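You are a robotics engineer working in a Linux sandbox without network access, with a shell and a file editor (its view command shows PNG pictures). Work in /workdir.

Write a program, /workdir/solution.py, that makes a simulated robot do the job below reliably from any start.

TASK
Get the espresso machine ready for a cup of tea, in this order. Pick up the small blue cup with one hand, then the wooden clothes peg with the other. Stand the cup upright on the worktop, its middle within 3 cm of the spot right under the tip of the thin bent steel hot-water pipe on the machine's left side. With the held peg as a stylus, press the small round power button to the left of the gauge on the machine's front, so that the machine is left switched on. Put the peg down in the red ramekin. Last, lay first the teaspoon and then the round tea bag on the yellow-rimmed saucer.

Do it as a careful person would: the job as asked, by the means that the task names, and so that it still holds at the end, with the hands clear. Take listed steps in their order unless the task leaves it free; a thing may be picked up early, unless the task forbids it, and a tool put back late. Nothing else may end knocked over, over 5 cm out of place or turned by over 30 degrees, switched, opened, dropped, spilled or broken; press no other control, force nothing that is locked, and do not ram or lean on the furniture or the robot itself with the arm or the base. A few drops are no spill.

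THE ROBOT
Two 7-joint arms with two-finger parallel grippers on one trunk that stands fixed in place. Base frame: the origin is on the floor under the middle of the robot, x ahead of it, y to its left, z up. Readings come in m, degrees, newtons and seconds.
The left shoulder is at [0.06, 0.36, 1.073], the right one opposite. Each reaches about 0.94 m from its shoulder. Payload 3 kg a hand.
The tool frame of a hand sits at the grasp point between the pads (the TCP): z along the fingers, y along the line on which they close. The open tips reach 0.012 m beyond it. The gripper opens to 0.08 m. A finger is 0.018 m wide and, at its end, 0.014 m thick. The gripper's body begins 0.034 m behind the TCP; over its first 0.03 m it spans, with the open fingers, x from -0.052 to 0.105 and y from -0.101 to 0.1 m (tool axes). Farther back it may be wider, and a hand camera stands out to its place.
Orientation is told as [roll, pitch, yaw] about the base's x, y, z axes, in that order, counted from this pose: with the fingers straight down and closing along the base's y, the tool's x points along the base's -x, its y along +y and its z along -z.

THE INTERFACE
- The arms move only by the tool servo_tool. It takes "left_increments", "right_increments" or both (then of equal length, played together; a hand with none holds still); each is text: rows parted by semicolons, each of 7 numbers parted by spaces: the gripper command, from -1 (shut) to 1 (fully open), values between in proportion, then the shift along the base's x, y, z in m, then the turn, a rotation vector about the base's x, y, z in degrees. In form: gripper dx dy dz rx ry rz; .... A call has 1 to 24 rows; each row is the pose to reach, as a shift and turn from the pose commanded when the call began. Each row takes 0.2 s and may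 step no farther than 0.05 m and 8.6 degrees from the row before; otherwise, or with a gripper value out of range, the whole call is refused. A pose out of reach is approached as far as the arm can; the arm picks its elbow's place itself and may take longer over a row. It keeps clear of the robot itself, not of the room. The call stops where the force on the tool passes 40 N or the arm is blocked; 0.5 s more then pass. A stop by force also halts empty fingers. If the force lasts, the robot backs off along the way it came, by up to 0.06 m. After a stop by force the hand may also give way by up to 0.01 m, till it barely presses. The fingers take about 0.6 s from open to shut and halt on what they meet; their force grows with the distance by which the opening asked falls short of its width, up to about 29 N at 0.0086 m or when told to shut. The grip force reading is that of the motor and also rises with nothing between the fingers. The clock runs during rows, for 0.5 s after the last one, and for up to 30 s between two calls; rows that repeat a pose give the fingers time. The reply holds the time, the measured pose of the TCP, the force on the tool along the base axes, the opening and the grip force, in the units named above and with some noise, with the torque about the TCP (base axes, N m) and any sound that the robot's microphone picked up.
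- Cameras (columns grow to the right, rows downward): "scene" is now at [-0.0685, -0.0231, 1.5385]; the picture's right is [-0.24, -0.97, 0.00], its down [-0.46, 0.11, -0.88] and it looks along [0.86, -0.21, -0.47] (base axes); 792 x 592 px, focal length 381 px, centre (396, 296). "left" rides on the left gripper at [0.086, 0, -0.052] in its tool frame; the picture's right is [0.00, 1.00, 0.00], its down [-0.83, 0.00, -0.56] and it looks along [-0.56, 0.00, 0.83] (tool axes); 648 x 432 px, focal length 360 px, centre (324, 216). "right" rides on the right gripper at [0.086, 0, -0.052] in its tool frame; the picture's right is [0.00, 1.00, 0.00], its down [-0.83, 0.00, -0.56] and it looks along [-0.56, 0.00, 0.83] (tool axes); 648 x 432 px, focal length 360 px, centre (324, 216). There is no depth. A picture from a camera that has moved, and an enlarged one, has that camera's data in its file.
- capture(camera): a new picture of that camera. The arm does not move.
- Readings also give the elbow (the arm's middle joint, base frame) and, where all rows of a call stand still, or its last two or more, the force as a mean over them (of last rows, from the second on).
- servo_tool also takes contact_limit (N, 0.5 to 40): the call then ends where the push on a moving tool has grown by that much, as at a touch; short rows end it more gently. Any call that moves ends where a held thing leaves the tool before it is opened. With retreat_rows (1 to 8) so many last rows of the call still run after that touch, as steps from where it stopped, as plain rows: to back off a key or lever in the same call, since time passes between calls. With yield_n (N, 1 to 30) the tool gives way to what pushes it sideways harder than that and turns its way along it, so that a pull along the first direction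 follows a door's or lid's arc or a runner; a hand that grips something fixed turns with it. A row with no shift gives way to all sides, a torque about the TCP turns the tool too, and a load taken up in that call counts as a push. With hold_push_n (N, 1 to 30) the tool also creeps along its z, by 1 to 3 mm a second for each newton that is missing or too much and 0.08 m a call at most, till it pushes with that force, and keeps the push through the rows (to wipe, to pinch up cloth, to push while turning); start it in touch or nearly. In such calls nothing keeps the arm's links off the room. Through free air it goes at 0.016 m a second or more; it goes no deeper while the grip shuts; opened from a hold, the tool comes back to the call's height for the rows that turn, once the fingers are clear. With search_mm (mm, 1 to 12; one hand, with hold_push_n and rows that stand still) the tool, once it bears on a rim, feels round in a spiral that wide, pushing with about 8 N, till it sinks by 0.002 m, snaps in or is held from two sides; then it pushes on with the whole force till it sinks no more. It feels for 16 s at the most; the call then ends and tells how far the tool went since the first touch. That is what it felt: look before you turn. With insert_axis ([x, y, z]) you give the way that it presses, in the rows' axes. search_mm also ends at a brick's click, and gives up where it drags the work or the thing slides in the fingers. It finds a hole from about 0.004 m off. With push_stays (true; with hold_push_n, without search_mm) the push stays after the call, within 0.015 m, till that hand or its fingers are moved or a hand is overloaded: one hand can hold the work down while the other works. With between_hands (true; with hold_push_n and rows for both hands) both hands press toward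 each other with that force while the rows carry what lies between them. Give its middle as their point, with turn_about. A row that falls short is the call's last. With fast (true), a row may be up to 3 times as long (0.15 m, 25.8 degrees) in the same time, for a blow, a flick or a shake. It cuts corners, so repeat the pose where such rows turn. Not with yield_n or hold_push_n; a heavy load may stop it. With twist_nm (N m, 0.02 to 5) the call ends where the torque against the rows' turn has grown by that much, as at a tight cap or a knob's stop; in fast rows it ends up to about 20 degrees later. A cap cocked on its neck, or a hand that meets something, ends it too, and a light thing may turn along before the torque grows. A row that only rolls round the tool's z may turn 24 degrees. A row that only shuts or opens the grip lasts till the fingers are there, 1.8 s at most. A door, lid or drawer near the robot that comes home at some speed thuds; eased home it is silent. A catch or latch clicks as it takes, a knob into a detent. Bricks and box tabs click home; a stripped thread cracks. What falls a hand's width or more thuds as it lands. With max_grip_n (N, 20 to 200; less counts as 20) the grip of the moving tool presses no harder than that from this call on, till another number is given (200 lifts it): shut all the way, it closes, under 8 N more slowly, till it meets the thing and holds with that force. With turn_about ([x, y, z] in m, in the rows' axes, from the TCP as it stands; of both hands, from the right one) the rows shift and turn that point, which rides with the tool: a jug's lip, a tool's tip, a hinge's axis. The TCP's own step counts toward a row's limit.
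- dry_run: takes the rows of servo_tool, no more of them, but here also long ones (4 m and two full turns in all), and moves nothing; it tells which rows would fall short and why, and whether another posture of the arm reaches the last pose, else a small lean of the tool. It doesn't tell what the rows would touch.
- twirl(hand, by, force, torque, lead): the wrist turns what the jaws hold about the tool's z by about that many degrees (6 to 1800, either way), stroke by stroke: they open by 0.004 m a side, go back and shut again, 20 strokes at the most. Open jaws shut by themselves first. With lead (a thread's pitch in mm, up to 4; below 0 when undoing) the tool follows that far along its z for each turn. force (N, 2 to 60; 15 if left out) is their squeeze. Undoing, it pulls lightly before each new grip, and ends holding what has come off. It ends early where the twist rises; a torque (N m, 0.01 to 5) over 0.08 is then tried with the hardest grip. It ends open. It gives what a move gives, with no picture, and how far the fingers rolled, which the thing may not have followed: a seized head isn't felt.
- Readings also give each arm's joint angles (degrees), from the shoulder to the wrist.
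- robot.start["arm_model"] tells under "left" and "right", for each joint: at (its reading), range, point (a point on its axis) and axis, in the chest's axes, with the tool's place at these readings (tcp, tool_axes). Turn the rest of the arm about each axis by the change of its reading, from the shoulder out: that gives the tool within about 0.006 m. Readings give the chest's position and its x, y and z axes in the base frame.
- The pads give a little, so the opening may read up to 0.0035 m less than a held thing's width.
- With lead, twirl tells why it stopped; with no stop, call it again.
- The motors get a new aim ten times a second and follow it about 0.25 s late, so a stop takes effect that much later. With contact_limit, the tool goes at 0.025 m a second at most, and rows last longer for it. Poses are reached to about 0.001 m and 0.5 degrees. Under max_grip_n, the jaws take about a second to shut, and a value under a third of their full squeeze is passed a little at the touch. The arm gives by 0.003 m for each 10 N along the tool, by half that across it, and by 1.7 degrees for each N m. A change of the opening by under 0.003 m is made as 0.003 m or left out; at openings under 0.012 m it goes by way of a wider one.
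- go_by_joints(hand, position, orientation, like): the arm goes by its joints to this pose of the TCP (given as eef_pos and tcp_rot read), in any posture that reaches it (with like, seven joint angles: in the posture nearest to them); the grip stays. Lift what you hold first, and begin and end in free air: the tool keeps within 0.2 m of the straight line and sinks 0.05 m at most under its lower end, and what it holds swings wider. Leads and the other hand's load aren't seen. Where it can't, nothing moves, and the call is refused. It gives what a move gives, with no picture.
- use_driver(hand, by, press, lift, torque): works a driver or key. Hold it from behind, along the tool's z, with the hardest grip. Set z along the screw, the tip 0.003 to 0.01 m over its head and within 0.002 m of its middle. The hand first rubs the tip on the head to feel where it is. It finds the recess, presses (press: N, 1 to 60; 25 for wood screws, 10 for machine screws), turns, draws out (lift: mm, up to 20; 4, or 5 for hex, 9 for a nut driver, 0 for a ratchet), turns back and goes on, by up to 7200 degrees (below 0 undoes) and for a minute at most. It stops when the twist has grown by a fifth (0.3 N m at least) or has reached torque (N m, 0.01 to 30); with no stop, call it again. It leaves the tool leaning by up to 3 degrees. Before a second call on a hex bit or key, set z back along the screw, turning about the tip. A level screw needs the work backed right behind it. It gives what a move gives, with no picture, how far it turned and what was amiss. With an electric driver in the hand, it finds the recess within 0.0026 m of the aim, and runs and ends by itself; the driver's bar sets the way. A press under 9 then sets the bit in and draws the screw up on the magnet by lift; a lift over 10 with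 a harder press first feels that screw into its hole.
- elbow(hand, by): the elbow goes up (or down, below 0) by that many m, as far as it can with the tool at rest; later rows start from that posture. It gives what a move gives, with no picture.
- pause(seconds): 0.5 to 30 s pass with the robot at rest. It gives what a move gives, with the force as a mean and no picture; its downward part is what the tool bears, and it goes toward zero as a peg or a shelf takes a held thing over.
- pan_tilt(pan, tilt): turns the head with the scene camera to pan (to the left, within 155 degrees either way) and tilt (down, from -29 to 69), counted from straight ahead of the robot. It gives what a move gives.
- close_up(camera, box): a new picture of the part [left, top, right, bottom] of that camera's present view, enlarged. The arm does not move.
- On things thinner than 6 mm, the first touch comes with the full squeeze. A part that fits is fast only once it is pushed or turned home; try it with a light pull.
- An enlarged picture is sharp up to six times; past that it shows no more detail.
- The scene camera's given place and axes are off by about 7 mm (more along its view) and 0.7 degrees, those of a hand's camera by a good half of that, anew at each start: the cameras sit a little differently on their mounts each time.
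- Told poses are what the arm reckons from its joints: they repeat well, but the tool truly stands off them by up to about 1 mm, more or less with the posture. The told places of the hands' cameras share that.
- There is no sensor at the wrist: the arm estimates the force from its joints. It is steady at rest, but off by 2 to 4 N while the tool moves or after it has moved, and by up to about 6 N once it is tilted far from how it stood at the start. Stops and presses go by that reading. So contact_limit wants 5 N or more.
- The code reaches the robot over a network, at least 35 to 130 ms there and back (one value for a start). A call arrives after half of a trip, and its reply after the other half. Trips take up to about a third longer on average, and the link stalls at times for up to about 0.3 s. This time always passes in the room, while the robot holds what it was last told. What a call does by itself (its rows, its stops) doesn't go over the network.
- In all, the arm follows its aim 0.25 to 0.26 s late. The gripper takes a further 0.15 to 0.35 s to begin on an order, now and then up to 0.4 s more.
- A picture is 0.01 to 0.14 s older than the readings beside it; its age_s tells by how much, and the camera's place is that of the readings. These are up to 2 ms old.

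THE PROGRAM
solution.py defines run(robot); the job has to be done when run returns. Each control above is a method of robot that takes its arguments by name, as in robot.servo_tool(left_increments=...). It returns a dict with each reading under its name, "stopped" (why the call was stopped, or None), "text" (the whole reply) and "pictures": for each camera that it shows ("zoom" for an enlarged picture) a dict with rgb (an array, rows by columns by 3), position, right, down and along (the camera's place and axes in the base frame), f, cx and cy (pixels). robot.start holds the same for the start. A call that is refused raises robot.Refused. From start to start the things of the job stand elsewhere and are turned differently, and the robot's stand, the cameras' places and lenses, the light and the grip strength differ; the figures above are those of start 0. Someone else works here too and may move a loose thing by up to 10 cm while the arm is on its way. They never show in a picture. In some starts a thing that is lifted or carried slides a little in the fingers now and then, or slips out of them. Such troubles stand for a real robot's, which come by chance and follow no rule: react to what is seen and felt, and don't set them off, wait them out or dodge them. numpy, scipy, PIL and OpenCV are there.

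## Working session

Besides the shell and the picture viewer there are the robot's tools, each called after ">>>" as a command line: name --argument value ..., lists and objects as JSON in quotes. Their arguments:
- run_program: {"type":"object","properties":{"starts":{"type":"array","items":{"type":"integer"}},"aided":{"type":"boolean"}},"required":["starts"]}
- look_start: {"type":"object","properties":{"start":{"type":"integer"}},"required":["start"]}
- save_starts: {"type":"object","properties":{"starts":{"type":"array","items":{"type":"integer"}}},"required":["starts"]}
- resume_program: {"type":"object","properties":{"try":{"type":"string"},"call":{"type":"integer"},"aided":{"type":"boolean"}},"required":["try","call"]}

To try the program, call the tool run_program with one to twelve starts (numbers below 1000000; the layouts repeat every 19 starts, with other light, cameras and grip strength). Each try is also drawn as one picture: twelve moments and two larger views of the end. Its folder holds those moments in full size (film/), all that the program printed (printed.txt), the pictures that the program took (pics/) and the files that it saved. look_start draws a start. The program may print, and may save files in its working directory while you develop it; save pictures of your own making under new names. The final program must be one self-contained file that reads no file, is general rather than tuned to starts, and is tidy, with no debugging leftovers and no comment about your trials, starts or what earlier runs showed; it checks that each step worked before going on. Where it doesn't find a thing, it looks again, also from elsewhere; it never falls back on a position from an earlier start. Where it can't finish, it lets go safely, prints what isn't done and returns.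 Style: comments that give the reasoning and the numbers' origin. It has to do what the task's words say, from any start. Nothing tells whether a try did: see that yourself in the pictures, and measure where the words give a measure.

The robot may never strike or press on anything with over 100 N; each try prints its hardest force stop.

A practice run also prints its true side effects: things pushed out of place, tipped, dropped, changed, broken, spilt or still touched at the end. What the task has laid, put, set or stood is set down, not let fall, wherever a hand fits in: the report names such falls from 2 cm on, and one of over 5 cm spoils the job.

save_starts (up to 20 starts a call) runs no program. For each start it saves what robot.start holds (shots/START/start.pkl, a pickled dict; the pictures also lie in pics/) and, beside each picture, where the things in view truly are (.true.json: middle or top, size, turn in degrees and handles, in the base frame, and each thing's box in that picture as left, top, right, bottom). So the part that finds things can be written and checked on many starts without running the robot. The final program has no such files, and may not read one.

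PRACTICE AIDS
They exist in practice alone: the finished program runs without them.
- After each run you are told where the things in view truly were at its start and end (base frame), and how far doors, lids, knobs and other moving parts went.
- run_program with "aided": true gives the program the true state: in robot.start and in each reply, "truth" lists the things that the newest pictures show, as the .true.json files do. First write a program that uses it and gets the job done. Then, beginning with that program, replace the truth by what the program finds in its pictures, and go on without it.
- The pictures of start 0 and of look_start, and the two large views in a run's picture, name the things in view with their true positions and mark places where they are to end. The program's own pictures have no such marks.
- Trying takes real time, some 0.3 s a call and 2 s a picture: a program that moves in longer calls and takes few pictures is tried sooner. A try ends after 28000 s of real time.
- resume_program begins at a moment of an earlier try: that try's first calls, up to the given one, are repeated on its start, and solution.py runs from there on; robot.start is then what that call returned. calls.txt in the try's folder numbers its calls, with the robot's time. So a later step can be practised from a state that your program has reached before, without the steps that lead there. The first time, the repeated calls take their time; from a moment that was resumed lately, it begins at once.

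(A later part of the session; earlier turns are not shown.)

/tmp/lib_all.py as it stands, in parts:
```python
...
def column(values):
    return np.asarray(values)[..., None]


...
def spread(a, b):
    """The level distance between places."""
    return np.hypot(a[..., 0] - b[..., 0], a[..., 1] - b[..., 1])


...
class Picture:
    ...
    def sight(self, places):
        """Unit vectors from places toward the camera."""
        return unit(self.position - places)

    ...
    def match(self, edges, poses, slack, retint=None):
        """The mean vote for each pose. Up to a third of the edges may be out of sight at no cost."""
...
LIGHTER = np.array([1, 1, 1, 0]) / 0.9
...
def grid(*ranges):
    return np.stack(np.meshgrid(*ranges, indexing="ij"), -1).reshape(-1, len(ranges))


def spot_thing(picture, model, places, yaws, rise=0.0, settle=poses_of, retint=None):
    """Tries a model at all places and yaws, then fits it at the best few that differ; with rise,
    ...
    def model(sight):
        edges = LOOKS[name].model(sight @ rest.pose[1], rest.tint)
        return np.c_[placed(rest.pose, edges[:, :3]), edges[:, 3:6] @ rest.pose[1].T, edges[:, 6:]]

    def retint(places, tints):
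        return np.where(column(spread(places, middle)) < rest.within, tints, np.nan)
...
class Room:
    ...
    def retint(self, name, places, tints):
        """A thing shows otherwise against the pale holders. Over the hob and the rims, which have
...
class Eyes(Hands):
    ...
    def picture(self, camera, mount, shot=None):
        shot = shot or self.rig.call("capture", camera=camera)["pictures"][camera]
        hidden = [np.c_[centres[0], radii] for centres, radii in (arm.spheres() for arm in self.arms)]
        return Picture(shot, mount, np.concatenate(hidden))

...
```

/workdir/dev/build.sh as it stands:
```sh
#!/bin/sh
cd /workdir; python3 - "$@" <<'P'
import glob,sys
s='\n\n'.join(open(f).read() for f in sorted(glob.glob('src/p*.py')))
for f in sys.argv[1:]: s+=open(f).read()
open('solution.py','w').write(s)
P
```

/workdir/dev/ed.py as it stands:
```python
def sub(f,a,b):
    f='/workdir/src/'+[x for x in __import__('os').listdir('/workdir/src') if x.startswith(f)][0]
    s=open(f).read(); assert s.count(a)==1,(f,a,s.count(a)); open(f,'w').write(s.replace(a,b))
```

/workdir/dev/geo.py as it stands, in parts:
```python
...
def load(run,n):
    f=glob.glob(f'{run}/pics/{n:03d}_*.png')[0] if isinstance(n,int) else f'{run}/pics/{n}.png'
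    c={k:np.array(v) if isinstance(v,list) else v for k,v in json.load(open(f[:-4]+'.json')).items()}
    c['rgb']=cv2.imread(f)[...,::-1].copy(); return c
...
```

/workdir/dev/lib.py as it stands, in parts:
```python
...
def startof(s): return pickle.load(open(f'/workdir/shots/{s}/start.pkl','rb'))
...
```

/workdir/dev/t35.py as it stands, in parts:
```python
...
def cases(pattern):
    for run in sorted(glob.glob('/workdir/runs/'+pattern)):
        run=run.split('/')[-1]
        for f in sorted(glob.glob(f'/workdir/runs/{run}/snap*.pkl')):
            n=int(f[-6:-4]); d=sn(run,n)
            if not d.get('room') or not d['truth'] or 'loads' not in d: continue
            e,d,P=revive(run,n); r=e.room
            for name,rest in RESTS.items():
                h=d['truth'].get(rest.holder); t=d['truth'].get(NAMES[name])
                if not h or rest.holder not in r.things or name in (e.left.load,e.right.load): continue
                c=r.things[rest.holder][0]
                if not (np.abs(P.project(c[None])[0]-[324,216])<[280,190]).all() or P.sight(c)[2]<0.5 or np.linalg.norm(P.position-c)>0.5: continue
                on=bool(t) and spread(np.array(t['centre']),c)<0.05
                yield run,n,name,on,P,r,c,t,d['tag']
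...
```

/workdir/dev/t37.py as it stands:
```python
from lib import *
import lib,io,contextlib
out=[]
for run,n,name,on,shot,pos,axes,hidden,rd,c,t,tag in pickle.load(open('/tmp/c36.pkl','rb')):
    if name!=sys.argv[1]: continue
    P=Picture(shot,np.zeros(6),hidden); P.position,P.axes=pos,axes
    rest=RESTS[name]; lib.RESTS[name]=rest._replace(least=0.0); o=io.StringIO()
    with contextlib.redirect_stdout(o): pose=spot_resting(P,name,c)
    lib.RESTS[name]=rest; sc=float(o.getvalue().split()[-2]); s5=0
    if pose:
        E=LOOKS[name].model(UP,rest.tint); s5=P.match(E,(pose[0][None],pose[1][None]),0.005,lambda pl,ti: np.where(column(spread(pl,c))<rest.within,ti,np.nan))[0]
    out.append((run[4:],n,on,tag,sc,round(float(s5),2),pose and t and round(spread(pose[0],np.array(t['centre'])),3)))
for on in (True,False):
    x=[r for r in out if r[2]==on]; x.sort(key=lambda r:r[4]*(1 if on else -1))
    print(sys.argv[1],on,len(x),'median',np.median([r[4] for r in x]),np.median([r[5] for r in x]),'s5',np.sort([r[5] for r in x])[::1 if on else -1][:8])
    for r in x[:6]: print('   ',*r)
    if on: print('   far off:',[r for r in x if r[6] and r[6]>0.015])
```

View /workdir/dev/m1.png

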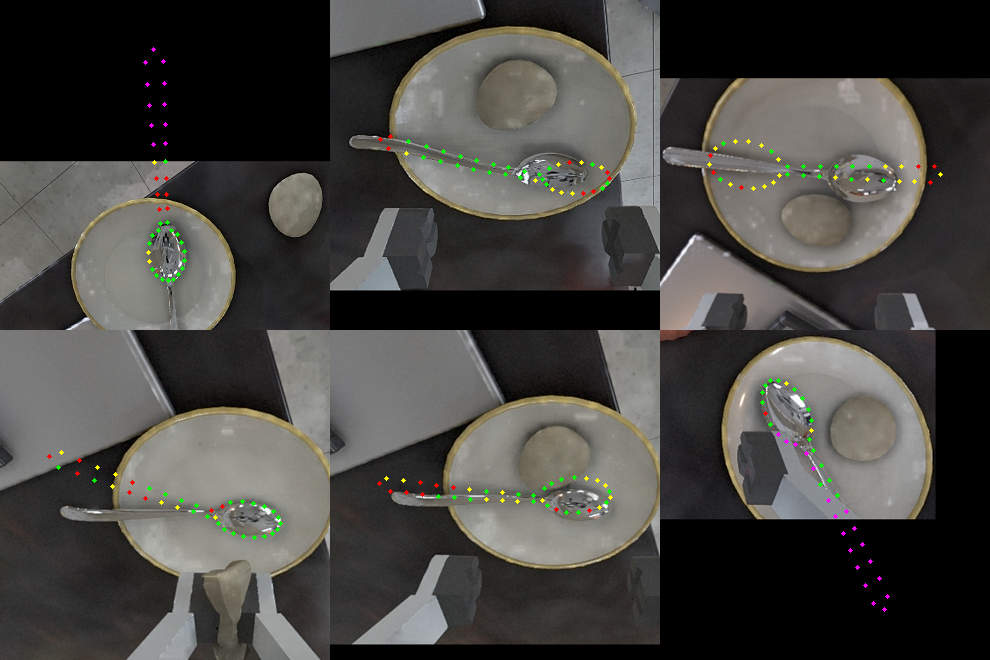

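```bash
cd /workdir/dev; python3 - <<'E'
from ed import sub
sub('p3','''    def retint(places, tints):
        return np.where(column(spread(places, middle)) < rest.within, tints, np.nan)
    places = middle + grid(np.arange(-12, 13) * 0.004, np.arange(-12, 13) * 0.004, [0])
    score, pose = spot_thing(picture, model, places[spread(places, middle) <= rest.reach], rest.yaws, retint=retint)
''','''    def retint(places, tints, beyond=LIGHTER):
        out = column(spread(places, middle)) - rest.within
        return np.where(out < 0, tints, np.where(out < 0.015, np.nan, beyond))
    places = middle + grid(np.arange(-12, 13) * 0.004, np.arange(-12, 13) * 0.004, [0])
    pose = spot_thing(picture, model, places[spread(places, middle) <= rest.reach], rest.yaws, retint=retint)[1]
    # What sticks out over the worktop helps to find the pose, but only what is on the holder decides.
    score = picture.match(model(picture.sight(pose[0]) @ pose[1]), (pose[0][None], pose[1][None]), 0.004,
                          partial(retint, beyond=np.nan))[0] if pose else 0
''')
E
(python3 t37.py spoon >/tmp/a.txt & python3 t37.py 'tea bag' > /tmp/b.txt; wait); cat /tmp/a.txt /tmp/b.txt | sed 's/np.float64//g; s/np.True_, //g'
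```

```text
spoon True 59 median 0.67 0.69 s5 [0.43 0.47 0.47 0.5  0.53 0.53 0.53 0.53]
    start52 24 True rests 0.37 0.43 0.01
    start52 22 True rests 0.42 0.47 0.01
    start52 23 True rests 0.44 0.5 0.009
    start47 18 True rests 0.48 0.47 0.004
    start52 21 True look 0.49 0.57 0.011
    start55 23 True cup_stands 0.53 0.53 0.002
   far off: [('start46', 18, 'rests', 0.59, 0.61, (0.017)), ('start46', 19, 'rests', 0.59, 0.61, (0.017)), ('start46', 17, 'rests', 0.6, 0.61, (0.017)), ('start47', 16, 'look', 0.61, 0.59, (0.018)), ('start46', 16, 'look', 0.69, 0.69, (0.02))]
spoon False 27 median 0.05 0.02 s5 [0.21 0.19 0.16 0.13 0.09 0.09 0.09 0.09]
    start50 14 False rests 0.23 0.16 0.032
    start50 25 False locate 0.23 0.21 0.129
    start55 13 False rests 0.22 0.06 0.128
    start50 19 False locate 0.21 0.19 0.103
    start52 15 False approach 0.17 0.09 0.162
    start50 5 False approach 0.13 0.13 0.133
tea bag True 35 median 0.92 0.93 s5 [0.89 0.89 0.89 0.89 0.9  0.9  0.9  0.91]
    start47 19 True rests 0.88 0.89 0.0
    start47 17 True rests 0.89 0.9 0.0
    start47 18 True rests 0.89 0.9 0.0
    start49 18 True rests 0.89 0.89 0.0
    start49 19 True rests 0.89 0.89 0.0
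    start49 20 True rests 0.89 0.89 0.0
   far off: []
tea bag False 51 median 0.0 0.0 s5 [0.39 0.36 0.34 0.34 0.31 0.27 0.24 0.24]
    start51 16 False look 0.4 0.36 0.095
    start49 15 False rests 0.38 0.39 0.121
    start55 16 False rests 0.38 0.31 0.085
    start39 14 False look 0.35 0.23 0.103
    start50 17 False rests 0.33 0.34 0.107
    start39 13 False approach 0.32 0.34 0.149
```

```bash
cd /workdir/dev; python3 - <<'E'
from ed import sub
sub('p3','0.045, 0.06, 0.4),','0.045, 0.06, 0.32),')
sub('p3','0.04, 0.06, 0.5),','0.04, 0.06, 0.62),')
E
sed -i 's/            for name,rest in RESTS.items():/            for name,rest in [x for x in RESTS.items() if x[0]=="peg"]:/' t35.py
(python3 t35.py '011_*' & python3 t35.py '012_*'; wait); python3 - <<'E'
import pickle,numpy as np
o=pickle.load(open('/tmp/t35_011.pkl','rb'))+pickle.load(open('/tmp/t35_012.pkl','rb'))
for on in (True,False):
    x=[r for r in o if r[3]==on]; x.sort(key=lambda r:r[5]*(1 if on else -1))
    print(on,len(x),'median',np.median([r[5] for r in x]),[(r[0][9:],r[1],r[4],r[5],r[8] and float(round(r[8],3))) for r in x[:8]])
print([(r[0][9:],r[1],r[4],r[5],float(round(r[8],3))) for r in o if r[3] and r[8] and r[8]>0.012])
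E
grep -h "resting peg" ../runs/01[12]*/log.txt | tr -d '\n' | sed 's/resting peg//g'
```

```text
True 60 median 0.77 [('55', 15, 'look', 0.0, None), ('39', 23, 'locate', 0.62, 0.003), ('49', 23, 'locate', 0.62, 0.002), ('56', 15, 'approach', 0.62, 0.01), ('55', 24, 'locate', 0.63, 0.005), ('49', 16, 'approach', 0.67, 0.013), ('55', 17, 'approach', 0.67, 0.005), ('50', 20, 'locate', 0.69, 0.005)]
False 9 median 0.22 [('56', 6, 'approach', 0.33, None), ('50', 6, 'approach', 0.3, 0.109), ('50', 6, 'approach', 0.3, 0.108), ('50', 8, 'approach', 0.25, 0.117), ('52', 6, 'approach', 0.22, 0.119), ('51', 6, 'approach', 0.11, 0.113), ('53', 6, 'approach', 0.03, 0.133), ('50', 7, 'locate', 0.0, None)]
[('39', 16, 'approach', 0.7, 0.014), ('46', 11, 'rests', 0.8, 0.021), ('47', 11, 'rests', 0.78, 0.028), ('49', 12, 'rests', 0.77, 0.022), ('49', 16, 'approach', 0.67, 0.013)]
    0.83 0.028    0.74 0.003    0.72 0.004    0.69 0.037    0.73 0.008    0.71 0.007    0.72 0.007    0.68 0.004    0.67 0.002    0.74 0.004    0.8 0.004    0.71 0.001    0.67 0.024    0.63 0.004    0.0 None    0.3 0.01    0.76 0.036    0.67 0.008    0.67 0.008    0.83 0.026    0.73 0.006    0.72 0.005    0.66 0.022    0.68 0.01    0.67 0.007    0.74 0.014    0.71 0.003    0.82 0.03    0.71 0.006    0.0 None    0.69 0.007    0.73 0.015    0.67 0.033    0.66 0.004
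```

```bash
cd /workdir; cp -r src /tmp/src_v3; python3 -m pyflakes --version; python3 -m pycodestyle --version; sh dev/build.sh; awk 'length>120{print FILENAME": "FNR": "length}' src/p*.py | tr '\n' ';'; echo; python3 - <<'E'
import ast,re
s=open('/workdir/solution.py').read(); t=ast.parse(s); names=set()
for n in ast.walk(t):
    if isinstance(n,(ast.FunctionDef,ast.ClassDef)): names.add(n.name)
    if isinstance(n,ast.Name) and isinstance(n.ctx,ast.Store): names.add(n.id)
    if isinstance(n,ast.arg): names.add(n.arg)
print([n for n in names if len(re.findall(r'\b'+n+r'\b',s))<2])
E
grep -n "print(" src/p*.py; python3 -c "
import sys; sys.path.insert(0,'dev')
from lib import *
d=startof(0); print([k for k in d if k not in ('pictures',)])"; grep -n "click" runs/012_start51/calls.txt | head -3; sed -n 50,54p runs/012_start51/calls.txt | cut -c1-250
```

```text
src/p2_picture.py: 36: 125;src/p2_picture.py: 52: 122;src/p2_picture.py: 104: 125;src/p3_find.py: 99: 123;src/p6_room.py: 209: 122;src/p6_room.py: 210: 128;src/p6_room.py: 289: 126;src/p8_eyes.py: 42: 124;src/p8_eyes.py: 50: 121;src/p8_eyes.py: 60: 126;src/p8_eyes.py: 82: 125;src/p8_eyes.py: 124: 125;src/p8_eyes.py: 147: 127;src/p9_job.py: 22: 124;src/p9_job.py: 45: 121;src/p9_job.py: 141: 132;
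[]
src/p3_find.py:179:    print("   peg hold", round(shown, 2), best.round(4))
src/p3_find.py:231:    print("   resting", name, round(score, 2), pose and np.linalg.norm(pose[0] - middle).round(3))
src/p7_hands.py:110:            print("   again", gap, freedom, miss, len(between(arm.pose, leg.poses[-1])))
src/p8_eyes.py:56:        print("   panel", round(score, 2))
src/p9_job.py:103:        print("   lamp", round(glow, 2))
src/p9_job.py:141:            print("   press", round(depth + 0.004, 3), round((rest - readings["left_ft_force"]) @ inward, 1), readings.get("heard"))
src/p9_job.py:193:                print(f"Setback: {setback}.")
src/p9_job.py:209:            print("DONE", words, self.rig.readings["time_s"])
src/p9_job.py:213:        print("Not done: " + "; ".join(undone) + "." if undone else "All done.")
['stopped', 'text', 'time_s', 'left_eef_pos', 'left_tcp_rot', 'left_ft_force', 'left_moment', 'left_opening', 'left_grip_force', 'left_joint angles', 'left_elbow', 'right_eef_pos', 'right_tcp_rot', 'right_ft_force', 'right_moment', 'right_opening', 'right_grip_force', 'right_joint angles', 'right_elbow', 'chest position', 'chest axes', 'head pan, tilt', 'arm_model']
50 104.8 s servo_tool
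51 105.6 s servo_tool
52 106.7 s servo_tool
53 106.8 s capture
54 108.4 s go_by_joints
python3.13: No module named pyflakes
python3.13: No module named pycodestyle
```

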